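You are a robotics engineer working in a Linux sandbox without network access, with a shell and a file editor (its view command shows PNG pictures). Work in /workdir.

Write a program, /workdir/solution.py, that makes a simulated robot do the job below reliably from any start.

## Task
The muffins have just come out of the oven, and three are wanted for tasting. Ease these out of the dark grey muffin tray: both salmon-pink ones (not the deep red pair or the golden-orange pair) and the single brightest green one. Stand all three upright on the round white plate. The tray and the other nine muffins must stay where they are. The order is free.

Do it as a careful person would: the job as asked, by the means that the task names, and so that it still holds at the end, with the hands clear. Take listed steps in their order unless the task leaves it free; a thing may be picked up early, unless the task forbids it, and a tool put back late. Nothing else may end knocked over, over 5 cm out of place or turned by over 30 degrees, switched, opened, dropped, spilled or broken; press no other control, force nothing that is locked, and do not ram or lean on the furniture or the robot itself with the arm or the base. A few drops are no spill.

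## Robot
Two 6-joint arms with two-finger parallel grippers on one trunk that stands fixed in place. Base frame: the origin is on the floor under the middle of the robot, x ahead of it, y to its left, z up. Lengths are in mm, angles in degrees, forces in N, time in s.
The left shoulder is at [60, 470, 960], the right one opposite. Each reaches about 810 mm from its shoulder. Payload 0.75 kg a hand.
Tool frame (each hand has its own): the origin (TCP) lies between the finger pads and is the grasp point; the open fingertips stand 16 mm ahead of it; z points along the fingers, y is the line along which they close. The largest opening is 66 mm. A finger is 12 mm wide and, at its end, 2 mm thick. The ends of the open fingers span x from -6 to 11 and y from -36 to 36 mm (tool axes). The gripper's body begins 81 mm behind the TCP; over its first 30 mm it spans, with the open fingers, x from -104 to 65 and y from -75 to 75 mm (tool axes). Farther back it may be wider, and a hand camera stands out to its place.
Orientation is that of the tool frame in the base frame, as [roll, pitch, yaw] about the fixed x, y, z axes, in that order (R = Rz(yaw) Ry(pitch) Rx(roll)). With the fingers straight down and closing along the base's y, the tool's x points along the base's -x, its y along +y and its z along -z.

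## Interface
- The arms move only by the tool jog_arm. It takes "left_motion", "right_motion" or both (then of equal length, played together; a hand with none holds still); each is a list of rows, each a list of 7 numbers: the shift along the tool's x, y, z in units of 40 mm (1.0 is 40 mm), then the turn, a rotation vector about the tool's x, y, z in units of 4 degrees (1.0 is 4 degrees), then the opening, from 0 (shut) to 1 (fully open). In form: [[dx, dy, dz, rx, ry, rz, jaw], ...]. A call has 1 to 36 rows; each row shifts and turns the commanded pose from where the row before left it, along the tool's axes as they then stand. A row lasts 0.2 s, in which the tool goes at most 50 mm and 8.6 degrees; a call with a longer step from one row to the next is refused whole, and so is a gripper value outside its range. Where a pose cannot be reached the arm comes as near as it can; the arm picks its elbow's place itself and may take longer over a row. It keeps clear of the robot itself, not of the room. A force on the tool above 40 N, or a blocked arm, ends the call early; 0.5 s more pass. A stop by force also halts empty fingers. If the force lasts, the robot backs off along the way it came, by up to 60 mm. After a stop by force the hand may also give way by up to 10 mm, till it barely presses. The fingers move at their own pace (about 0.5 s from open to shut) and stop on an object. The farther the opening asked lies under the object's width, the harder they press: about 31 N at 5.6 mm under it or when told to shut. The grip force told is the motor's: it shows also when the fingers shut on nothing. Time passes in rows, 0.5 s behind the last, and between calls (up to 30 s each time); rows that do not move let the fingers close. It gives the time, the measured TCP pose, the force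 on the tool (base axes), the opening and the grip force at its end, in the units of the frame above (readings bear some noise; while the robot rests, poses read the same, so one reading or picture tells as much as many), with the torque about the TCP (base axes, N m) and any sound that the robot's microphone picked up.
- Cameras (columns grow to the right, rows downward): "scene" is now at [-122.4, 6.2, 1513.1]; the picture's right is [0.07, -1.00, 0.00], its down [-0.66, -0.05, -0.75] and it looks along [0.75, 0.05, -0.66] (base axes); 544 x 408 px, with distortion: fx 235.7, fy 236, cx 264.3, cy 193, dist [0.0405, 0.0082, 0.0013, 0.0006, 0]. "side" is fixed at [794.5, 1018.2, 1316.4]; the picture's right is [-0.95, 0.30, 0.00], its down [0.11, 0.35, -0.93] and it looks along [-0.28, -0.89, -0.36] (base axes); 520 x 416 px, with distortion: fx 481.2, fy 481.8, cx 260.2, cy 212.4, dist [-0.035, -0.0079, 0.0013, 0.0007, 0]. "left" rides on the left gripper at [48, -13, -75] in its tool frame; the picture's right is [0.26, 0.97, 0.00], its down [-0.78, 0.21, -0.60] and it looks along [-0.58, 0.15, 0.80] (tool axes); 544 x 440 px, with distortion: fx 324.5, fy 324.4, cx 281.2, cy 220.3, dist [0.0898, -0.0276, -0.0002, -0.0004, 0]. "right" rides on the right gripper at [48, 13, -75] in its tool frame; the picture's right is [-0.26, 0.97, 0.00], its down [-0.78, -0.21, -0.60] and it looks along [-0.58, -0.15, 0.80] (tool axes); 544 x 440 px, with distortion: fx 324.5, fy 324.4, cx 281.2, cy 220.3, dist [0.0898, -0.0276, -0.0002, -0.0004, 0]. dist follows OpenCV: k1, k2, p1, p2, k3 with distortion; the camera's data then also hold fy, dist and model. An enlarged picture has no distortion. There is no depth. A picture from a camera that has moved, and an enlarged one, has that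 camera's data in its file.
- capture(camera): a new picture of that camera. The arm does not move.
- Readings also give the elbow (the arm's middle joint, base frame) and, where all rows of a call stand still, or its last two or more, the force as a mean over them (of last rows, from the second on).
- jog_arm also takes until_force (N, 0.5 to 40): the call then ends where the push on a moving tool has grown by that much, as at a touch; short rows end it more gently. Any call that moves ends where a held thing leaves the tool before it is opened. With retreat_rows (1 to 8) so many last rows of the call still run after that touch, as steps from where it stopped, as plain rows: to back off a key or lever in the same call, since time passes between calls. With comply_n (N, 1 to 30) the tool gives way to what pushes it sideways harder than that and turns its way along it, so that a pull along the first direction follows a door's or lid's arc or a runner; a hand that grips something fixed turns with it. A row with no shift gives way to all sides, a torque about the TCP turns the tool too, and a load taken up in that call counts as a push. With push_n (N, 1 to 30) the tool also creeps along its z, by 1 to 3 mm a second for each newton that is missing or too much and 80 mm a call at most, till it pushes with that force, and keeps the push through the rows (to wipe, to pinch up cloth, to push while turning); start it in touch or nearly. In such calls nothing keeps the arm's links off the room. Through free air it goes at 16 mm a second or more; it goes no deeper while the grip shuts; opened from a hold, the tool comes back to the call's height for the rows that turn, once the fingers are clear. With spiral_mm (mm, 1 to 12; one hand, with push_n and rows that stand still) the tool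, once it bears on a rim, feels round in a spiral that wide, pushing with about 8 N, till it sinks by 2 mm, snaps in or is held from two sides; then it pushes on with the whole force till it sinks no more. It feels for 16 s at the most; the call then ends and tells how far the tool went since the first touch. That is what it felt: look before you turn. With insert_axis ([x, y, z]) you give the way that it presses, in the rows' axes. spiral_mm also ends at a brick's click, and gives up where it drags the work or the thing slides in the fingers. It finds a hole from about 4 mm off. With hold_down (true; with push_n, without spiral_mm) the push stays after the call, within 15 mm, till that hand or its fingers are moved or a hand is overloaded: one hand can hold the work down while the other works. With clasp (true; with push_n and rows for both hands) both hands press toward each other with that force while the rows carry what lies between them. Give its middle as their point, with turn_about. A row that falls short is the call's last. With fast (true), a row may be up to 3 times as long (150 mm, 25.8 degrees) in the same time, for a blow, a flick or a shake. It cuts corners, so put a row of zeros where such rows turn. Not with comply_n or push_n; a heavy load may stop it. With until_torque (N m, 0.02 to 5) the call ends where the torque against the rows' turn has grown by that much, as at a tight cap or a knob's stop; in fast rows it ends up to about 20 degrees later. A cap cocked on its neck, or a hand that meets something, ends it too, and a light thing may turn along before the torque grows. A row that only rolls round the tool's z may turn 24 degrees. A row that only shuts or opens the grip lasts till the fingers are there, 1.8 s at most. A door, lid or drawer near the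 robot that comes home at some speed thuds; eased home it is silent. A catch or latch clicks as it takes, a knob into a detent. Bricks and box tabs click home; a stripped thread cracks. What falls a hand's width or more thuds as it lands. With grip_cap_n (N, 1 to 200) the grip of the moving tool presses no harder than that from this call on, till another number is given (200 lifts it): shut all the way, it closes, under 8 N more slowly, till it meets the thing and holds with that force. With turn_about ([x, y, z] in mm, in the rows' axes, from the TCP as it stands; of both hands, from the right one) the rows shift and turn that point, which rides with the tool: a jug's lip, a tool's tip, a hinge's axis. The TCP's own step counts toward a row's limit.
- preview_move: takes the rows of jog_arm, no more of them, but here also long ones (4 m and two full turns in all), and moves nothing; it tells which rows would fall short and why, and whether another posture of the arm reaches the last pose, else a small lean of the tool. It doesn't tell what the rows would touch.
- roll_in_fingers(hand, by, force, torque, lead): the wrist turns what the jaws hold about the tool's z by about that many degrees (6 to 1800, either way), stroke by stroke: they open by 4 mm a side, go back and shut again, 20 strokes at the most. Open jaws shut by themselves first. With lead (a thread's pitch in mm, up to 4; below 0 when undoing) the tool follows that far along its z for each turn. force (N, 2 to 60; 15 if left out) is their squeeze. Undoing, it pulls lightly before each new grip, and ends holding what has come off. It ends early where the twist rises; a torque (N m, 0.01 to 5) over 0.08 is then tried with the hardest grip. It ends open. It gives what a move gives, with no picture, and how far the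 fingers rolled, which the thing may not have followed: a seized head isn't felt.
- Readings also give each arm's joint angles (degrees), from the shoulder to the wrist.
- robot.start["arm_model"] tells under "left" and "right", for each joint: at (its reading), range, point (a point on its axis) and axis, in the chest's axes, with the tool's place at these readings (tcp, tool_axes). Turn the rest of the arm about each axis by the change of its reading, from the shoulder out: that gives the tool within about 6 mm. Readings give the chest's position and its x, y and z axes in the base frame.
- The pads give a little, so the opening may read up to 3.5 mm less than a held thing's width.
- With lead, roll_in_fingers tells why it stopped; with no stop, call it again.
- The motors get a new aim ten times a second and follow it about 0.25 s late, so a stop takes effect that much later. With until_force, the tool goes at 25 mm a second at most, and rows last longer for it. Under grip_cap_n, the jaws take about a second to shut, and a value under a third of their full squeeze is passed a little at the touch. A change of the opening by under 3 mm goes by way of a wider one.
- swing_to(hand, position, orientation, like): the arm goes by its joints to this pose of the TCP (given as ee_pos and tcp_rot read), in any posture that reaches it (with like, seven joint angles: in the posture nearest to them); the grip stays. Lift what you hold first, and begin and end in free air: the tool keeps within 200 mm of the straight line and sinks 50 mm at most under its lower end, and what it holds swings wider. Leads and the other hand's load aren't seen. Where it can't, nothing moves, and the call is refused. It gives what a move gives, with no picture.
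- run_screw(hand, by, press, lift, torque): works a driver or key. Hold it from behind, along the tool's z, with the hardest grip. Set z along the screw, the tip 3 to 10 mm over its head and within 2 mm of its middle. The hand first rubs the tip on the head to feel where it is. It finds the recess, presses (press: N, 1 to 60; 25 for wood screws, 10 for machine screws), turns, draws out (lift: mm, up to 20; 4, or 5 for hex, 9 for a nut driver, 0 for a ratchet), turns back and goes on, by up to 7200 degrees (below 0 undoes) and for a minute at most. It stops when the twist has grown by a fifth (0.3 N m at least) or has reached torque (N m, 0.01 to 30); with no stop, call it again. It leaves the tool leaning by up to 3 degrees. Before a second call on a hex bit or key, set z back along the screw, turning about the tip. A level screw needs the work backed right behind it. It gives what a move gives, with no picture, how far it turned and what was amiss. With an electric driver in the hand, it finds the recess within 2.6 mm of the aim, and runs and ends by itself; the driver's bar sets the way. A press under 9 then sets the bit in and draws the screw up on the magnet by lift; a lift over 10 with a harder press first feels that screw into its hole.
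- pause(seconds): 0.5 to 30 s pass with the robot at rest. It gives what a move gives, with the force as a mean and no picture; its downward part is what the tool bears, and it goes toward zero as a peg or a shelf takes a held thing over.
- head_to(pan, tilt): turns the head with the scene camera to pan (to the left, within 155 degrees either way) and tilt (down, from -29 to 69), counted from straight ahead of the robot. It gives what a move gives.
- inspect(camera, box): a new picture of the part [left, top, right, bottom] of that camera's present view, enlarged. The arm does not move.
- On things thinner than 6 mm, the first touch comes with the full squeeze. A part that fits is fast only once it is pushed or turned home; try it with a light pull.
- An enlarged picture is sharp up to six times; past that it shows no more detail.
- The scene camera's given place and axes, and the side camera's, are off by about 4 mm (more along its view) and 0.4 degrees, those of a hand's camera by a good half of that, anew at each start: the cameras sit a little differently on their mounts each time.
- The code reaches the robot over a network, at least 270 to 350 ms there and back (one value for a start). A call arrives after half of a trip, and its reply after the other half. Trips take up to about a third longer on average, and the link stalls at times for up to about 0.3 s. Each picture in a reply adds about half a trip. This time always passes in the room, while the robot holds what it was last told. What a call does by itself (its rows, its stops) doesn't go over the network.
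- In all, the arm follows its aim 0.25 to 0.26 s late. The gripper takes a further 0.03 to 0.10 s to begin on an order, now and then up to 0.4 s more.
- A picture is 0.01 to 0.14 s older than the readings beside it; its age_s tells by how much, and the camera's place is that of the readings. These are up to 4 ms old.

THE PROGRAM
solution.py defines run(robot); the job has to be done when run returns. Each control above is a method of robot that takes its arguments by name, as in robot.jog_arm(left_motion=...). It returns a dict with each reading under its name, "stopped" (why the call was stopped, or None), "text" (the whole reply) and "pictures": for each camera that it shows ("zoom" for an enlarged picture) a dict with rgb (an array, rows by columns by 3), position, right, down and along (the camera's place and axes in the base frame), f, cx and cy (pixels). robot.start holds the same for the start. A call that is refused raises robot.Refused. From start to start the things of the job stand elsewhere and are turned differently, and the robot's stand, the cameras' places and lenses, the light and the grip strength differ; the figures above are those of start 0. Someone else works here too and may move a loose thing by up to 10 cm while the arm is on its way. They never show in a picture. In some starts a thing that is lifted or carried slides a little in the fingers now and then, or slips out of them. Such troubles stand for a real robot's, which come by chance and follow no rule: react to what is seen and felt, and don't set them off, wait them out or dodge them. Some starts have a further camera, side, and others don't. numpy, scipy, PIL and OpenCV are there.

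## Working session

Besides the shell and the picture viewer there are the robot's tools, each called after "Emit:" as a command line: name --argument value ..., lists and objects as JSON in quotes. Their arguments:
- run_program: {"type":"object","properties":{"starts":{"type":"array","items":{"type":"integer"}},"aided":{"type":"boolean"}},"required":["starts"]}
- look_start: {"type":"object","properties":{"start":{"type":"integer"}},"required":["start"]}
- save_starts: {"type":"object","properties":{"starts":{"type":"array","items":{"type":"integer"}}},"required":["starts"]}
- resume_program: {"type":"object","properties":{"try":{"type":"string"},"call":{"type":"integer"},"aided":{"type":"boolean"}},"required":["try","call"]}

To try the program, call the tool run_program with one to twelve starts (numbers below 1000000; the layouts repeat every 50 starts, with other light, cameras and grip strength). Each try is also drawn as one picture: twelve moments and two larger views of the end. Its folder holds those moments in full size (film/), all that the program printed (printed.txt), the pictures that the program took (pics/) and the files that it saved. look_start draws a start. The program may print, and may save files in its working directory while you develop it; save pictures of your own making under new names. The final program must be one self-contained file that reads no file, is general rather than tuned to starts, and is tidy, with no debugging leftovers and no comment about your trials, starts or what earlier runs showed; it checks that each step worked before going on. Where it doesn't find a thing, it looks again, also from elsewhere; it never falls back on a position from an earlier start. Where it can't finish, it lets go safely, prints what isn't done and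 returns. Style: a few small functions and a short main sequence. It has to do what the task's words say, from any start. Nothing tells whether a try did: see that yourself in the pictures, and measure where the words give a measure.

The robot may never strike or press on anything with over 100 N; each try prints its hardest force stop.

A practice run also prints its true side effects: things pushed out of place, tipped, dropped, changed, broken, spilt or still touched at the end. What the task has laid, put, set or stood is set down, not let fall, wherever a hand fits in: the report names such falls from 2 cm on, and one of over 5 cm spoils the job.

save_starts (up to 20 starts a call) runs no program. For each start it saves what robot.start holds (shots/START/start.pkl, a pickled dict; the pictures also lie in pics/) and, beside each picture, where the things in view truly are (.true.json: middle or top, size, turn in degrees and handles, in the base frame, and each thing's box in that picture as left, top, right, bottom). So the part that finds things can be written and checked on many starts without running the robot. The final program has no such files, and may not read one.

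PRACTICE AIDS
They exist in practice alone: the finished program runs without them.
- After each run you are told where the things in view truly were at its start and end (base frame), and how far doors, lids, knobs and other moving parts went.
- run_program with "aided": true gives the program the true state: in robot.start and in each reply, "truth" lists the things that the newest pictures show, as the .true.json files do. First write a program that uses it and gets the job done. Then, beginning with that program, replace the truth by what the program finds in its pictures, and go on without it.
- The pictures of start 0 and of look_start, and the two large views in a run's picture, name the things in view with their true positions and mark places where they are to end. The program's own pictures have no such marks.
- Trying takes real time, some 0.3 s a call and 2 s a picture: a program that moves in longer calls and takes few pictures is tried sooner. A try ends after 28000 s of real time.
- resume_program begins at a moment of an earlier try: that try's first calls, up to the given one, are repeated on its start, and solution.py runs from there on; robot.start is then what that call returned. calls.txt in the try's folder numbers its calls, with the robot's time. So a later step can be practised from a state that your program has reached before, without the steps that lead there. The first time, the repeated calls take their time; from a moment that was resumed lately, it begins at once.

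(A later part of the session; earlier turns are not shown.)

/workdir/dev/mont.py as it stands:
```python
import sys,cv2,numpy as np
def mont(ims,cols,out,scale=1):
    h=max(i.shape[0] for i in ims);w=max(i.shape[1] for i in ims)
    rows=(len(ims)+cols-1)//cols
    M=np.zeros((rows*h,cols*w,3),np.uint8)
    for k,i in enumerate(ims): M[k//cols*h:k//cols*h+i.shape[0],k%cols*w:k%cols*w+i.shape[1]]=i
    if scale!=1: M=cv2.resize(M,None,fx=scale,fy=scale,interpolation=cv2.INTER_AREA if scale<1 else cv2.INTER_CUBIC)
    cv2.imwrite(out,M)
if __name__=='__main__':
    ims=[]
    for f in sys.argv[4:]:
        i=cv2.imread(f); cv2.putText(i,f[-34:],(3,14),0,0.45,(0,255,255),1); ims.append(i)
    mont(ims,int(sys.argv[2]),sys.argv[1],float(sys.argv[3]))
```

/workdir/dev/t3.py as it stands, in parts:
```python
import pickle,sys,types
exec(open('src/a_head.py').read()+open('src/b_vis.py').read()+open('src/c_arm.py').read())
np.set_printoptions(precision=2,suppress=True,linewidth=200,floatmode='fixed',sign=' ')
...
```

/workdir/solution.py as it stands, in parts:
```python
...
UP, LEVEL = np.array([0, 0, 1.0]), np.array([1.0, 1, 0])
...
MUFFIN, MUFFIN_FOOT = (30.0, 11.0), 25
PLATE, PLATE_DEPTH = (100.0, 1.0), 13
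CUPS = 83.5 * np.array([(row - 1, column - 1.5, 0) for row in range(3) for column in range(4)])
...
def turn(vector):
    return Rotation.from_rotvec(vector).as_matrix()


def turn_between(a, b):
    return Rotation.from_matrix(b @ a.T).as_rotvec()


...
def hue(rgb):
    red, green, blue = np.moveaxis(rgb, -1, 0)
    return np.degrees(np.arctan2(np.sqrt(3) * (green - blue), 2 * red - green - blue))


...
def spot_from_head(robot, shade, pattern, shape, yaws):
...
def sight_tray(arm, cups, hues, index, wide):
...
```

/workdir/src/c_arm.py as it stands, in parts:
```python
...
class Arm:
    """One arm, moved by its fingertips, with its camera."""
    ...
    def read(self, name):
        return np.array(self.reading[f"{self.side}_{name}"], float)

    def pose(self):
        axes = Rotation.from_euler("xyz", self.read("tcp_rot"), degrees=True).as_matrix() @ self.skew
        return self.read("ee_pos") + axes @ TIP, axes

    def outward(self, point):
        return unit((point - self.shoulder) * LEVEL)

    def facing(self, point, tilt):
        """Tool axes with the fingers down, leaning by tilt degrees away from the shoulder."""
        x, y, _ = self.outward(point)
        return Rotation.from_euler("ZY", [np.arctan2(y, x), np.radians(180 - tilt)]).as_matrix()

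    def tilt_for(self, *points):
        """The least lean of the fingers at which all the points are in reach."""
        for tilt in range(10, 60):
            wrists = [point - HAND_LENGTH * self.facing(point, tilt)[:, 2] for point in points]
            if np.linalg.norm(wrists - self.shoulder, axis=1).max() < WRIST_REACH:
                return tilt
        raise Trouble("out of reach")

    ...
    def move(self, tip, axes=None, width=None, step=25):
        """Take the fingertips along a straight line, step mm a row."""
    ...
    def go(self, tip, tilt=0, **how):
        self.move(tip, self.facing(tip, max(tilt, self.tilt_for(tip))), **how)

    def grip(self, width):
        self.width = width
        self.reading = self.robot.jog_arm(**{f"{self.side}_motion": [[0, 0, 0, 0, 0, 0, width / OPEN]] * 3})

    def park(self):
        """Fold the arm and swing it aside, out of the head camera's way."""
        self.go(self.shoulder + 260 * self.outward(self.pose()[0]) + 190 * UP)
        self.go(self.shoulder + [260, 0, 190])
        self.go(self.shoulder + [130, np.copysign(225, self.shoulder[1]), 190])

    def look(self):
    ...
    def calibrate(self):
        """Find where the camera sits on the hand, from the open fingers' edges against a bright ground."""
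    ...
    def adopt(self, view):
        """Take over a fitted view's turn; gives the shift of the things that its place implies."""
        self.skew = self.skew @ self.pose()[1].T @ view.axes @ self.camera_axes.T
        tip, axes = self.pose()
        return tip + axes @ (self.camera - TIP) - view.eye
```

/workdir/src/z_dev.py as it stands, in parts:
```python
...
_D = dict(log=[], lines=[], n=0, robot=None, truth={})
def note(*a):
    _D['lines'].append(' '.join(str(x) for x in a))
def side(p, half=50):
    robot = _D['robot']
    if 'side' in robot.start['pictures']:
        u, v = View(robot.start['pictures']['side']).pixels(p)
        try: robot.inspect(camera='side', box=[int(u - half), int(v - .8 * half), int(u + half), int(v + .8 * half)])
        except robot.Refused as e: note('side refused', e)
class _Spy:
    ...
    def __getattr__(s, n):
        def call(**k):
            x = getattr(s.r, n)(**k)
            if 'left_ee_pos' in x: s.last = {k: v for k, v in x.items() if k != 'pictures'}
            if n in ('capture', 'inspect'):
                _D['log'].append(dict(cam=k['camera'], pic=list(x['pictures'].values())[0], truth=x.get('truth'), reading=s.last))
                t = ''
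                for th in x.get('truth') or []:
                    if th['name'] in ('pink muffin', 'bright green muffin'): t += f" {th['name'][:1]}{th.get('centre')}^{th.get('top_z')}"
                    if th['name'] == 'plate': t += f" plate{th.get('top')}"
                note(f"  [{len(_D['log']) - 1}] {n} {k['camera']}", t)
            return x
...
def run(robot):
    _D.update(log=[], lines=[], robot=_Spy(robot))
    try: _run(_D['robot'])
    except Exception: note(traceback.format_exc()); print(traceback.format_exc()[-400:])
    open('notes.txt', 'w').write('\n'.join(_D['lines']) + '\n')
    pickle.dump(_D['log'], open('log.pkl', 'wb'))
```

View /workdir/dev/m1.png

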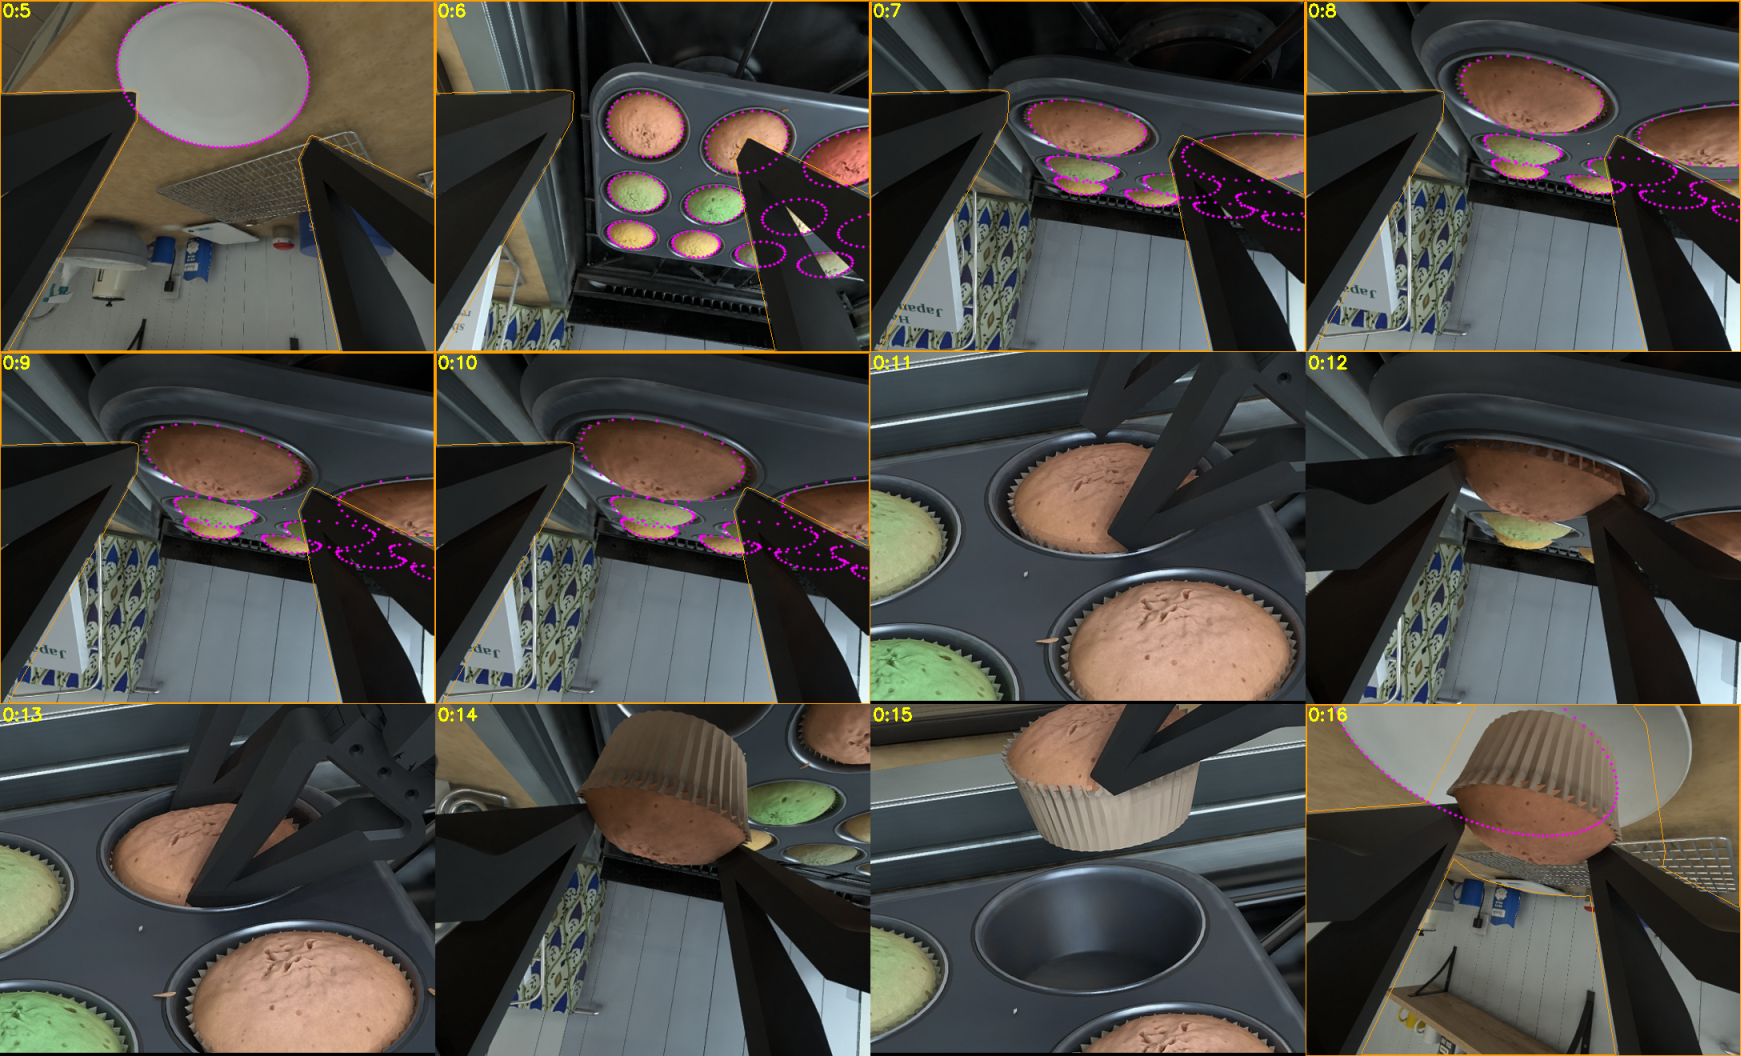

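```bash
cd /workdir && ls runs/006_start7/pics | grep png | tail -9; python3 dev/mont.py dev/m1.png 4 0.85 $(ls runs/006_start7/pics/*.png | tail -8); python3 - <<'E'
import pickle
log=pickle.load(open('/workdir/runs/010_start7/log.pkl','rb'))
for i in (26,28,30,36):
    print(i,[t for t in log[i]['truth'] if t['name']=='pink muffin'][1])
print([t for t in log[26]['truth'] if 'muffin' in t['name'] and 'corners' not in t])
E
```

```text
028_left.png
030_left.png
031_zoom.png
034_left.png
035_zoom.png
037_left.png
039_left.png
042_left.png
043_zoom.png
26 {'name': 'pink muffin', 'centre': [579.0, 585.0, 932.0], 'corners': [[609.0, 579.0, 938.0], [583.0, 615.0, 939.0], [549.0, 589.0, 939.0], [573.0, 556.0, 938.0]], 'top_z': 950.0}
28 {'name': 'pink muffin', 'centre': [580.0, 586.0, 930.0], 'corners': [[608.0, 576.0, 931.0], [601.0, 609.0, 937.0], [552.0, 595.0, 930.0], [560.0, 564.0, 939.0]], 'top_z': 949.0}
30 {'name': 'pink muffin', 'centre': [573.0, 582.0, 994.0], 'corners': [[597.0, 562.0, 989.0], [577.0, 612.0, 991.0], [548.0, 596.0, 990.0], [561.0, 558.0, 998.0]], 'top_z': 1020.0}
36 {'name': 'pink muffin', 'centre': [461.0, 164.0, 964.0], 'corners': [[491.0, 163.0, 964.0], [462.0, 193.0, 965.0], [433.0, 158.0, 970.0], [467.0, 134.0, 970.0]], 'top_z': 982.0}
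[{'name': 'muffin tin', 'centre': [660.0, 632.0, 925.0], 'size': [340.0, 267.0, 29.0], 'yaw': -87.0, 'tilt': 0, 'foot_top_z': [911.0, 940.0]}]
```

View /workdir/dev/m1.png

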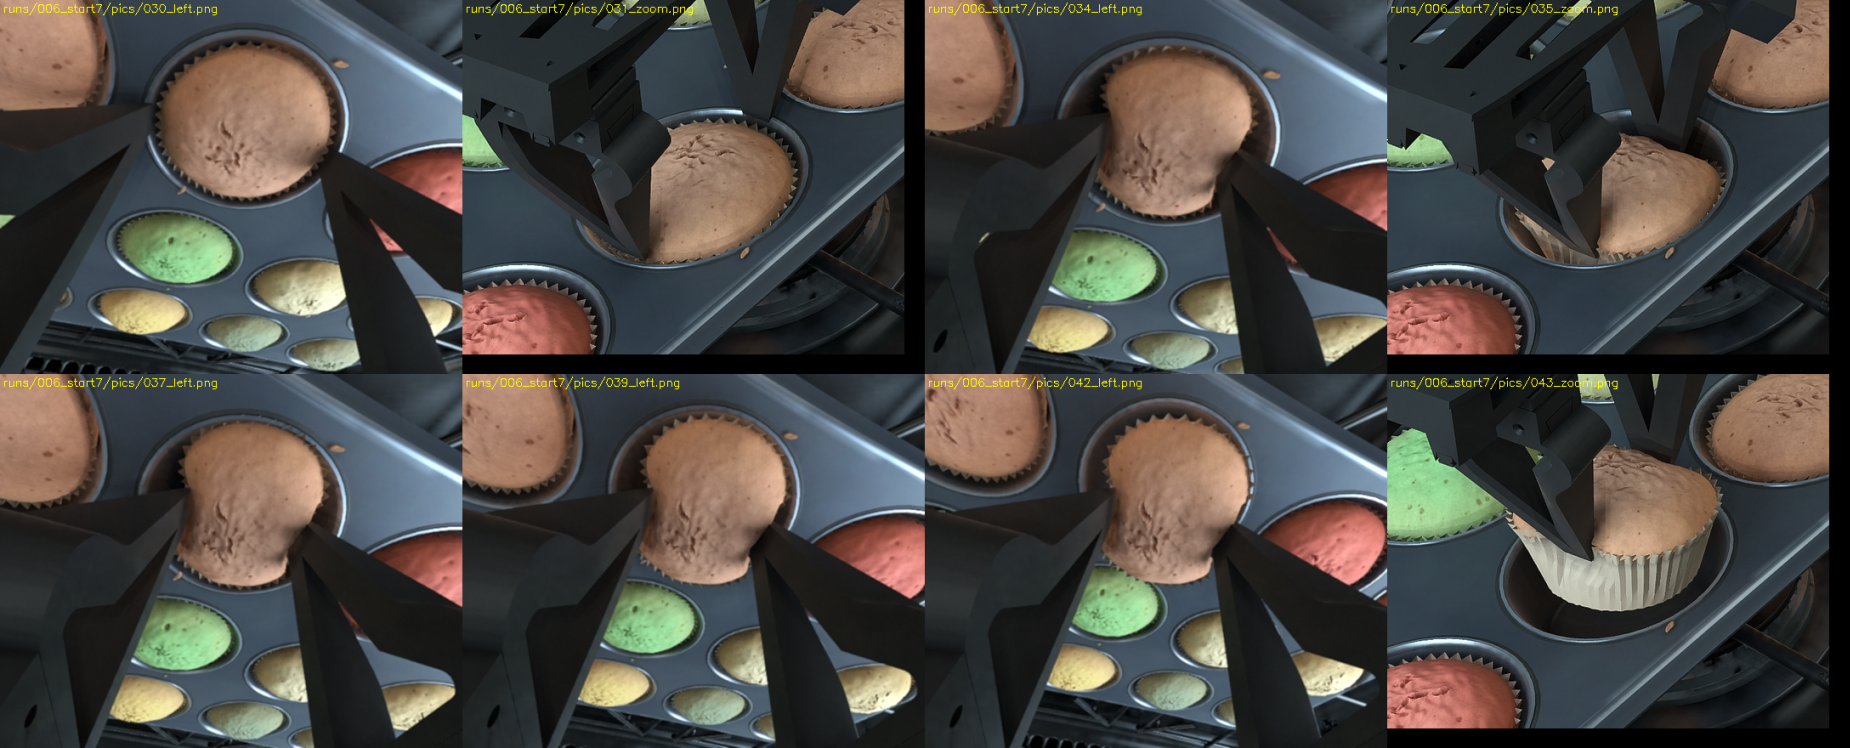

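```bash
cd /workdir && python3 - <<'E'
s=open('src/c_arm.py').read()
s=s.replace("self.skew = self.skew @ self.pose()[1].T @ view.axes @ self.camera_axes.T","self.skew = turn(turn_between(self.camera_axes, self.skew @ self.pose()[1].T @ view.axes))")
open('src/c_arm.py','w').write(s)
s=open('src/z_dev.py').read()
s=s.replace("""            if 'left_ee_pos' in x: s.last =""","""            if n == 'jog_arm': _D['jogs'].append((k, s.last, {a: b for a, b in x.items() if a not in ('pictures', 'truth')}))
            if 'left_ee_pos' in x: s.last =""")
s=s.replace("_D.update(log=[], lines=[],","_D.update(log=[], lines=[], jogs=[],")
s+="    pickle.dump(_D['jogs'], open('jogs.pkl', 'wb'))\n"
s=s.replace("""if th['name'] in ('pink muffin', 'bright green muffin'): t +=""","""if 0 and th['name'] in ('pink muffin', 'bright green muffin'): t +=""").replace("if th['name'] == 'plate': t","if 0 and th['name'] == 'plate': t")
open('src/z_dev.py','w').write(s)
E
cat > dev/x1.py <<'E'
def main(robot):
    arm, other = Arm(robot, "left"), Arm(robot, "right")
    other.park()
    arm.park()
    cups, colours = spot_from_head(robot, "cake", CUPS, MUFFIN, range(-90, 90, 3))
    plate = spot_from_head(robot, "white", np.array([20 * UP]), PLATE, (0,))[0][0]
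    hues = hue(colours)
    arm.go(arm.shoulder + [280, 0, 170])
    arm.go(plate - 140 * arm.outward(plate) + 140 * UP)
    arm.calibrate()
    def tr(m):
        T=[t for t in _D['log'][-1]['truth'] if 'corners' in t and 'muffin' in t['name']]
        t=min(T,key=lambda t:np.linalg.norm((t['centre']-m)[:2])); tin=[t['centre'] for t in _D['log'][-1]['truth'] if t['name']=='muffin tin']
        note('   TRUE',t['centre'],t['top_z'],[c[2] for c in t['corners']],tin,'off',(arm.pose()[0] - m) @ arm.facing(m, 0) * [-1, 1, -1])
    for index,steps,final in ((0,((-2,61),(-12,55)),46),(1,((-2,61),(-12,55)),46),(5,((-2,61),(-12,55)),46),(4,((-10,58),),46),(2,((-6,62),(-10,58),(-14,54)),46)):
        muffin = cups[index]
        tilt = arm.tilt_for(muffin + 30 * UP)
        note('MUFFIN', index, 'tilt', tilt)
        arm.go(muffin - 60 * arm.outward(muffin) + 110 * UP, tilt)
        arm.go(muffin - 50 * arm.outward(muffin) + 80 * UP, tilt)
        axes = arm.facing(muffin, tilt)
        slant = axes[:, 2] / axes[2, 2]
        for height in (35, 20, 14, 10, None):
            cups, muffin = sight_tray(arm, cups, hues, index, height == 35)
            note('   off', (arm.pose()[0] - muffin) @ arm.facing(muffin, 0) * [-1, 1, -1], np.degrees(turn_between(axes, arm.pose()[1])))
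            if height:
                arm.move(muffin + height * slant, axes, step=10, width=steps[0][1])
        for z,w in steps:
            arm.move(muffin + z * slant - 2*arm.outward(muffin), axes, width=w, step=3)
            arm.look(); tr(muffin)
        side(muffin,40)
        arm.grip(final)
        arm.look(); tr(muffin)
        p=arm.pose()[0]
        arm.move(p + 45 * UP, step=6)
        arm.look(); tr(muffin); side(muffin + 30 * UP,40)
        arm.move(p + 6*UP, step=6)
        arm.grip(58)
        arm.move(p + 45 * UP, step=6)
        arm.grip(66)
        side(muffin,40); tr(muffin)
E
cat src/[a-d]_*.py dev/x1.py src/z_dev.py > solution.py
```

```text
(no output)
```

Emit:
run_program --starts '[7,2]' --aided true

```text
start 7: the program ran to its end; ended at 170 s after 133 calls; force stops 1, the hardest at 40 N; side effects: muffin tin is still touched; muffin is still touched; picture: runs/011_start7/film.png
truly, at the start (base frame, mm): pink muffin middle [580.0, 505.0, 930.0]; plate top [441.0, 132.0, 946.0], turned -89.0 degrees; pink muffin middle [578.0, 587.0, 932.0]; bright green muffin middle [661.0, 590.0, 932.0]; wooden coaster middle [594.0, 316.0, 944.0], turned -94.0 degrees; cooker front right knob middle [427.0, 475.0, 825.0], turned to 0.0 degrees (shut 0.0, open 160.0); side plate middle [441.0, 132.0, 950.0], turned -89.0 degrees; lid middle [698.0, 301.0, 1118.0], turned -70.0 degrees; soda bottle middle [698.0, 301.0, 1031.0], turned -70.0 degrees; large burner cap middle [590.0, 557.0, 901.0], turned -90.0 degrees; large burner crown middle [590.0, 557.0, 892.0], turned -90.0 degrees; cooker back right knob middle [427.0, 565.0, 825.0], turned to 0.0 degrees (shut 0.0, open 160.0); pale green muffin middle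 [664.0, 507.0, 932.0]; red muffin middle [575.0, 671.0, 932.0]; muffin tin middle [659.0, 632.0, 925.0], turned -88.0 degrees; pan support middle [705.0, 564.0, 895.0], turned -90.0 degrees
truly, at the end (base frame, mm): pink muffin middle [581.0, 507.0, 930.0]; plate top [441.0, 132.0, 946.0], turned -89.0 degrees; pink muffin middle [579.0, 591.0, 932.0]; bright green muffin middle [665.0, 592.0, 932.0]; red muffin middle [580.0, 671.0, 932.0]; yellow muffin middle [661.0, 676.0, 932.0]; red muffin middle [576.0, 758.0, 931.0]; muffin tin middle [663.0, 634.0, 925.0], turned -89.0 degrees; yellow muffin middle [659.0, 759.0, 932.0]; large burner cap middle [590.0, 557.0, 901.0], turned -90.0 degrees; large burner crown middle [590.0, 557.0, 892.0], turned -90.0 degrees; olive green muffin middle [745.0, 677.0, 932.0]; pan support middle [705.0, 564.0, 895.0], turned -90.0 degrees; pale green muffin middle [667.0, 508.0, 931.0]; orange muffin middle [746.0, 593.0, 932.0]; olive green muffin middle [743.0, 761.0, 932.0]
truly, parts that move: cooker front right knob turns from 0 (shut) to 160 (open) degrees: 0 at the start, 0 to 0 on the way, 0 at the end; cooker back right knob turns from 0 (shut) to 160 (open) degrees: 0 at the start, 0 to 0 on the way, 0 at the end; cooker oven dial turns from 0 (shut) to 260 (open) degrees: 0 at the start, 0 to 0 on the way, 0 at the end; cooker back left knob turns from 0 (shut) to 160 (open) degrees: 0 at the start, 0 to 0 on the way, 0 at the end
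tion.py", line 491, in _m
    try: _move(a, tip, *x, **k)
         ~~~~~^^^^^^^^^^^^^^^^^
  File "solution.py", line 252, in move
    raise Trouble(f"the arm was stopped: {self.reading['stopped']}")
<run_path>.Trouble: the arm was stopped: stopped in row 6 (left hand): the force on the tool passed its limit at 40 N (the readings are from after the stop); the commanded pose is now the measured one

start 2: the program ran to its end; ended at 202 s after 145 calls; force stops 0; side effects: none; picture: runs/011_start2/film.png
truly, at the start (base frame, mm): pink muffin middle [580.0, 605.0, 930.0]; plate top [445.0, 204.0, 946.0], turned -1.0 degrees; pink muffin middle [578.0, 687.0, 932.0]; bright green muffin middle [661.0, 690.0, 932.0]; side plate middle [445.0, 204.0, 950.0], turned -1.0 degrees; wooden coaster middle [594.0, 416.0, 944.0], turned -94.0 degrees; lid middle [698.0, 401.0, 1118.0], turned -70.0 degrees
truly, at the end (base frame, mm): pink muffin middle [579.0, 602.0, 930.0]; plate top [445.0, 204.0, 946.0], turned -1.0 degrees; pink muffin middle [578.0, 688.0, 932.0]; bright green muffin middle [663.0, 691.0, 932.0]; red muffin middle [572.0, 771.0, 931.0]; yellow muffin middle [655.0, 774.0, 932.0]; red muffin middle [568.0, 854.0, 931.0]; muffin tin middle [658.0, 732.0, 925.0], turned -87.0 degrees; yellow muffin middle [652.0, 857.0, 932.0]; large burner cap middle [590.0, 657.0, 901.0], turned -90.0 degrees; large burner crown middle [590.0, 657.0, 892.0], turned -90.0 degrees; olive green muffin middle [740.0, 778.0, 932.0]; pan support middle [705.0, 664.0, 895.0], turned -90.0 degrees; olive green muffin middle [736.0, 861.0, 932.0]; orange muffin middle [744.0, 694.0, 932.0]; pale green muffin middle [663.0, 606.0, 932.0]
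truly, parts that move: cooker front right knob turns from 0 (shut) to 160 (open) degrees: 0 at the start, 0 to 0 on the way, 0 at the end; cooker back right knob turns from 0 (shut) to 160 (open) degrees: 0 at the start, 0 to 0 on the way, 0 at the end; cooker oven dial turns from 0 (shut) to 260 (open) degrees: 0 at the start, 0 to 0 on the way, 0 at the end; top drawer slides from 0 (shut) to 615 (open) mm: 0 at the start, 0 to 0 on the way, 0 at the end
```

```bash
cd /workdir && for s in 7 2; do grep -v '^  \[\|^tray' runs/011_start$s/notes.txt | tail -n +9 | sed 's/skew.*t [0-9.]*//; s/  */ /g; s/move l \[[^]]*\]//' | awk '/MUFFIN/{n=0} {n++; if(n==1||(n>=11&&n<=23)) print}' | cut -c1-120; done; python3 dev/show.py 6 0.6 011_start7:12..15,24..27,36..39 011_start2:12..15,24..27,36..39
```

```text
MUFFIN 0 tilt 10
  err [-0.5 0.5 -6.2] F [17.5 -0.4 4.9] w 60.8 g 0.0 
 off [-2.2 0.6 5.2] [-0.1 0.6 -0.1]
  err [ 1.1 0.6 7.4] F [13.1 -0.4 7.2] w 61.0 g 0.1 
 TRUE [580.0, 505.0, 930.0] 948.0 [937.0, 937.0, 937.0, 937.0] [[659.0, 632.0, 925.0]] off [-0.5 0.5 5.4]
  err [ 0.5 -1.2 7.1] F [ 2.3 -0.8 15.1] w 54.7 g 0.0 
 TRUE [581.0, 504.0, 929.0] 947.0 [937.0, 932.0, 938.0, 936.0] [[659.0, 632.0, 925.0]] off [ 0.5 -1.2 -4.9]
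 grip [ 581.2 501.8 924.8] F [ 4.0 -0.3 11.7] w 45.9 g 1.8 
 TRUE [581.0, 504.0, 929.0] 947.0 [934.0, 935.0, 934.0, 936.0] [[659.0, 632.0, 925.0]] off [ 0.5 -0.7 -11.5]
  err [ -1.1 -0.9 -10.1] F [ 2.1 -1.3 -8.2] w 45.9 g 1.6 
 TRUE [580.0, 503.0, 959.0] 977.0 [965.0, 965.0, 968.0, 968.0] [[659.0, 632.0, 925.0]] off [-0.7 -1.5 23.4]
  err [ 1.0 0.1 4.5] F [ 2.4 -0.3 5.4] w 45.8 g 2.3 
 grip [ 581.9 502.4 934.9] F [ 0.2 -0.4 4.0] w 57.4 g 0.1 
  err [ 1.5 0.4 -3.7] F [ 0.7 0.2 -8.8] w 57.4 g 0.0 
MUFFIN 1 tilt 10
  err [-0.4 -0.0 -2.2] F [-5.8 -0.8 -0.6] w 60.7 g 0.1 
 off [-1.5 -0.0 8.8] [-0.3 -0.1 -0.4]
  err [ 1.0 0.4 0.8] F [-3.5 -0.5 6.7] w 59.5 g 0.0 
 TRUE [578.0, 587.0, 932.0] 950.0 [938.0, 938.0, 939.0, 938.0] [[659.0, 632.0, 925.0]] off [-0.6 0.1 -1.2]
  err [ 0.3 0.4 4.6] F [ 9.7 3.3 19.1] w 53.3 g 0.2 
 TRUE [578.0, 587.0, 931.0] 949.0 [937.0, 931.0, 931.0, 931.0] [[659.0, 632.0, 925.0]] off [ 0.5 0.3 -7.4]
 grip [ 576.6 584.2 927.5] F [ 3.4 1.3 11.2] w 48.2 g 0.0 
 TRUE [578.0, 587.0, 931.0] 949.0 [937.0, 931.0, 931.0, 938.0] [[659.0, 632.0, 925.0]] off [ 0.1 0.1 -12.1]
  err [ 0.7 -0.3 -7.3] F [11.6 2.5 -2.2] w 45.8 g 2.3 
 TRUE [579.0, 587.0, 965.0] 984.0 [971.0, 973.0, 966.0, 972.0] [[659.0, 632.0, 925.0]] off [ 0.7 -0.4 25.6]
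  err [-1.0 -0.0 3.9] F [ 3.0 0.0 5.6] w 45.8 g 1.6 
 grip [ 575.4 584.1 936.6] F [-12.0 -3.2 1.2] w 57.3 g 0.1 
  err [ 0.1 0.1 -5.4] F [ 1.4 0.6 -9.1] w 57.9 g 0.1 
MUFFIN 5 tilt 18
  err [-0.3 0.0 -5.0] F [ 27.0 3.2 6.3] w 60.5 g 0.0 
 off [-6.0 -0.5 8.5] [-0.2 1.7 0.7]
  err [ 0.9 -1.4 5.1] F [ 25.0 2.3 8.0] w 60.4 g 0.1 
 TRUE [661.0, 590.0, 932.0] 950.0 [939.0, 939.0, 939.0, 939.0] [[660.0, 632.0, 925.0]] off [-0.7 -1.5 3.1]
  err [ 2.9 0.2 6.3] F [-14.7 -4.0 5.3] w 49.8 g 0.0 
 TRUE [664.0, 591.0, 931.0] 950.0 [931.0, 938.0, 933.0, 932.0] [[661.0, 634.0, 925.0]] off [ 4.8 -0.4 -5.7]
 grip [ 669.9 588.6 926.8] F [-8.8 -2.3 5.4] w 46.6 g 2.1 
 TRUE [665.0, 592.0, 931.0] 950.0 [930.0, 937.0, 933.0, 939.0] [[661.0, 634.0, 925.0]] off [ 5.9 0.1 -7.7]
  err [-1.3 1.4 -6.9] F [-27.2 -4.8 -7.3] w 46.4 g 1.9 
 TRUE [664.0, 593.0, 965.0] 984.0 [965.0, 971.0, 967.0, 966.0] [[661.0, 634.0, 925.0]] off [ 4.9 1.8 30.4]
  err [-0.9 0.5 -1.2] F [ 26.5 6.3 4.7] w 46.3 g 1.7 
 grip [ 669.1 588.7 931.9] F [12.4 2.7 -1.1] w 54.4 g 0.1 
  err [ 1.2 -0.8 -0.8] F [-30.1 -4.8 -7.4] w 58.6 g 0.1 
MUFFIN 4 tilt 16
  err [-0.0 0.3 -2.8] F [ 29.2 0.0 4.0] w 57.7 g 0.0 
 off [-3.4 0.1 7.6] [-0.3 0.1 0.2]
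  err [ 1.0 0.5 7.8] F [ 9.4 1.8 10.6] w 57.4 g 0.1 
 TRUE [668.0, 509.0, 931.0] 949.0 [937.0, 935.0, 939.0, 936.0] [[660.0, 634.0, 925.0]] off [ 1.9 0.4 -2.2]
 grip [ 666.2 504.8 928.0] F [ 6.7 0.6 10.2] w 45.8 g 2.4 
 TRUE [667.0, 509.0, 930.0] 949.0 [936.0, 936.0, 935.0, 938.0] [[660.0, 634.0, 925.0]] off [ 1.3 0.6 -9.2]
  err [ 0.8 -1.3 -3.6] F [-30.8 -0.5 -8.2] w 45.9 g 2.0 
 TRUE [668.0, 507.0, 967.0] 985.0 [971.0, 971.0, 975.0, 976.0] [[660.0, 634.0, 925.0]] off [ 2.0 -0.8 32.2]
  err [ 0.2 -0.7 -2.3] F [ 30.3 0.2 4.6] w 45.9 g 2.0 
 grip [ 666.2 503.8 932.4] F [18.8 -0.7 0.5] w 53.6 g 0.1 
  err [ 0.8 0.8 -1.5] F [-31.0 -1.8 -8.3] w 57.6 g 0.1 
 grip [ 667.3 506.4 971.8] F [-29.8 -0.4 -7.3] w 65.8 g 0.1 
 TRUE [666.0, 508.0, 931.0] 949.0 [938.0, 930.0, 938.0, 931.0] [[660.0, 633.0, 925.0]] off [ 2.4 2.1 34.5]
MUFFIN 2 tilt 10
  err [-1.1 -1.2 -3.6] F [ 3.0 2.4 6.0] w 61.7 g 0.1 
 off [-2.9 -0.9 5.6] [-0.1 0.1 -0.1]
  err [-0.2 -1.2 7.7] F [ 0.8 -0.5 20.4] w 61.7 g 0.1 
 TRUE [575.0, 672.0, 932.0] 949.0 [938.0, 938.0, 939.0, 938.0] [[660.0, 633.0, 925.0]] off [-1.6 -1.0 1.7]
  err [ 2.4 -1.9 10.9] F [ 6.8 2.9 29.4] w 57.7 g 0.1 
 TRUE [576.0, 671.0, 932.0] 949.0 [938.0, 938.0, 939.0, 938.0] [[662.0, 634.0, 925.0]] off [ 1.3 -2.6 0.9]
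  err [ 4.1 -2.7 15.6] F [-2.7 -0.6 2.0] w 53.9 g 0.7 N (the readings are from after the stop); the commanded pose is no
Traceback (most recent call last):
 File "solution.py", line 505, in run
 try: _run(_D['robot'])
 ~~~~^^^^^^^^^^^^^
 File "solution.py", line 444, in main
 arm.move(muffin + z * slant - 2*arm.outward(muffin), axes, width=w, step=3)
MUFFIN 0 tilt 10
  err [ 0.7 0.4 -0.5] F [ 23.9 6.0 2.9] w 61.3 g 0.1 
 off [-0.8 0.3 10.5] [-0.1 -0.2 0.1]
  err [ 1.9 1.3 6.8] F [ 13.7 3.1 16.4] w 61.3 g 0.1 
 TRUE [580.0, 605.0, 930.0] 948.0 [937.0, 937.0, 937.0, 937.0] [[659.0, 732.0, 925.0]] off [ 0.5 0.8 4.8]
  err [ 1.9 -0.0 6.9] F [ 2.2 1.3 13.2] w 54.5 g 0.1 
 TRUE [581.0, 604.0, 930.0] 948.0 [935.0, 935.0, 938.0, 936.0] [[659.0, 732.0, 925.0]] off [ 1.9 -0.5 -5.1]
 grip [ 580.8 604.0 925.6] F [ 2.9 1.7 7.3] w 43.8 g 2.7 
 TRUE [580.0, 604.0, 929.0] 948.0 [930.0, 937.0, 937.0, 937.0] [[659.0, 732.0, 925.0]] off [ 0.8 -0.5 -10.3]
  err [ 0.9 -0.0 -6.5] F [ 6.7 2.4 -0.2] w 49.4 g 0.7 
 TRUE [582.0, 604.0, 964.0] 982.0 [970.0, 968.0, 972.0, 973.0] [[659.0, 732.0, 925.0]] off [ 1.6 -0.7 28.2]
  err [ 1.0 -0.5 3.1] F [-2.4 -0.6 2.7] w 43.9 g 2.6 
 grip [ 581.5 603.9 934.4] F [-6.8 -2.4 1.0] w 58.0 g 0.0 
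  err [ 0.8 0.5 -3.1] F [ 0.3 1.2 -8.8] w 58.0 g 0.0 
MUFFIN 1 tilt 10
  err [-0.6 0.7 -2.0] F [ 4.0 0.7 6.4] w 60.6 g 0.1 
 off [-1.7 0.6 8.2] [ 0.1 0.1 0.0]
  err [ 1.1 0.7 -0.2] F [ 7.3 3.6 10.1] w 60.4 g 0.0 
 TRUE [578.0, 687.0, 932.0] 950.0 [938.0, 939.0, 939.0, 938.0] [[659.0, 732.0, 925.0]] off [-0.4 0.2 -2.2]
  err [ 0.6 1.3 3.4] F [ 15.3 7.4 17.4] w 54.2 g 0.0 
 TRUE [578.0, 688.0, 931.0] 949.0 [936.0, 938.0, 939.0, 937.0] [[659.0, 732.0, 925.0]] off [ 1.2 0.9 -8.6]
 grip [ 576.3 686.3 925.0] F [-0.9 0.2 6.8] w 45.0 g 3.3 
 TRUE [578.0, 687.0, 931.0] 949.0 [936.0, 937.0, 938.0, 935.0] [[659.0, 732.0, 925.0]] off [ -0.1 0.0 -13.0]
  err [ 0.3 0.5 -2.0] F [-24.4 -9.8 -7.4] w 44.6 g 2.7 
 TRUE [579.0, 687.0, 970.0] 988.0 [976.0, 971.0, 977.0, 975.0] [[659.0, 731.0, 925.0]] off [ 0.4 0.3 30.0]
  err [ 1.9 0.4 1.3] F [ 1.5 1.7 2.0] w 44.7 g 2.7 
 grip [ 578.3 686.5 932.0] F [ 2.4 1.6 3.1] w 57.9 g 0.0 
  err [ 0.4 0.2 -7.8] F [-3.7 -2.2 -7.8] w 57.8 g 0.0 
MUFFIN 5 tilt 24
  err [ 1.3 -0.3 -0.8] F [ 4.1 0.5 6.7] w 61.2 g 0.0 
 off [-3.7 -1.1 9.1] [-0.1 -0.1 -0.1]
  err [ 0.6 0.1 2.4] F [-1.6 -1.7 7.5] w 60.5 g 0.0 
 TRUE [661.0, 689.0, 932.0] 950.0 [939.0, 939.0, 939.0, 939.0] [[659.0, 732.0, 925.0]] off [-0.5 -0.1 0.4]
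  err [ 2.4 2.2 3.5] F [-17.8 -6.8 1.8] w 50.6 g 0.1 
 TRUE [665.0, 691.0, 931.0] 950.0 [938.0, 938.0, 939.0, 938.0] [[660.0, 732.0, 925.0]] off [ 6.3 1.2 -8.5]
 grip [ 667.3 693.8 926.8] F [ 0.9 -0.2 5.6] w 44.1 g 3.9 
 TRUE [665.0, 691.0, 932.0] 951.0 [938.0, 938.0, 939.0, 938.0] [[660.0, 732.0, 925.0]] off [ 6.4 1.5 -9.1]
  err [-0.2 0.9 -5.3] F [-29.9 -10.5 -7.6] w 44.3 g 2.4 
 TRUE [665.0, 693.0, 969.0] 988.0 [976.0, 976.0, 977.0, 976.0] [[660.0, 732.0, 925.0]] off [ 6.6 2.4 30.5]
  err [-0.5 0.5 -4.2] F [ 1.7 0.5 -0.3] w 49.0 g 1.6 
 grip [ 666.7 693.7 929.9] F [ 4.8 1.5 -5.6] w 53.6 g 0.0 
  err [ 0.2 0.9 1.0] F [-22.0 -7.7 -4.9] w 58.2 g 0.1 
MUFFIN 4 tilt 17
  err [-0.1 0.3 -0.1] F [ 34.7 7.5 5.1] w 57.8 g 0.0 
 off [-3.2 -0.4 10.1] [-0.2 0.1 -0.2]
  err [ 0.2 0.6 7.4] F [-12.6 -2.7 3.2] w 58.0 g 0.0 
 TRUE [664.0, 607.0, 931.0] 949.0 [938.0, 938.0, 938.0, 938.0] [[659.0, 733.0, 925.0]] off [ 1.3 0.5 -2.6]
 grip [ 664.7 607.8 932.7] F [-3.0 -0.4 3.3] w 46.6 g 2.6 
 TRUE [665.0, 607.0, 931.0] 950.0 [938.0, 938.0, 938.0, 938.0] [[659.0, 733.0, 925.0]] off [ 1.6 0.8 -4.0]
  err [ 0.2 0.1 -4.0] F [-29.4 -5.6 -7.8] w 46.8 g 1.8 
 TRUE [665.0, 607.0, 971.0] 989.0 [977.0, 978.0, 977.0, 978.0] [[659.0, 733.0, 925.0]] off [ 1.8 0.9 37.0]
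  err [-1.2 -1.2 -4.2] F [ 35.6 7.7 4.5] w 46.8 g 2.1 
 grip [ 663.1 607.1 934.5] F [ 34.2 7.2 4.5] w 57.9 g 0.1 
  err [ 0.8 1.0 5.8] F [-17.9 -4.6 -4.3] w 58.7 g 0.1 
 grip [ 665.8 609.0 984.0] F [-6.8 -1.7 1.2] w 66.0 g 0.0 
 TRUE [663.0, 606.0, 932.0] 949.0 [938.0, 938.0, 938.0, 938.0] [[659.0, 733.0, 925.0]] off [ 2.9 1.7 47.3]
MUFFIN 2 tilt 23
  err [ 1.2 0.3 0.6] F [-11.6 -6.8 0.3] w 62.1 g 0.0 
 off [-3.1 -0.4 10.4] [-0.1 -0.4 -0.1]
  err [ 2.3 0.5 10.1] F [-1.0 -0.3 13.3] w 61.8 g 0.1 
 TRUE [575.0, 771.0, 932.0] 949.0 [938.0, 938.0, 939.0, 938.0] [[659.0, 733.0, 925.0]] off [ 2.8 -0.7 4.1]
  err [ 3.6 0.5 14.0] F [-18.2 -10.5 12.3] w 58.1 g 0.0 
 TRUE [575.0, 772.0, 932.0] 949.0 [937.0, 939.0, 940.0, 938.0] [[660.0, 733.0, 925.0]] off [ 5.6 -1.4 4.0]
  err [ 1.0 2.7 6.5] F [-4.9 -3.8 21.4] w 51.4 g 0.0 
 TRUE [576.0, 772.0, 931.0] 949.0 [937.0, 938.0, 939.0, 938.0] [[660.0, 733.0, 925.0]] off [ 6.2 1.8 -7.5]
 grip [ 578.6 774.7 923.4] F [-15.7 -11.2 11.6] w 44.4 g 0.1 
 TRUE [576.0, 772.0, 930.0] 948.0 [936.0, 937.0, 939.0, 937.0] [[659.0, 733.0, 925.0]] off [ 6.3 1.4 -12.6]
  err [ -3.3 1.2 -14.7] F [-10.0 -6.5 -6.5] w 46.2 g 0.1 
 TRUE [573.0, 773.0, 931.0] 949.0 [938.0, 938.0, 938.0, 938.0] [[659.0, 733.0, 925.0]] off [ 4.0 4.2 17.7]
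  err [ 0.0 3.2 -0.8] F [ 3.1 2.8 11.6] w 46.4 g 1.1 
```

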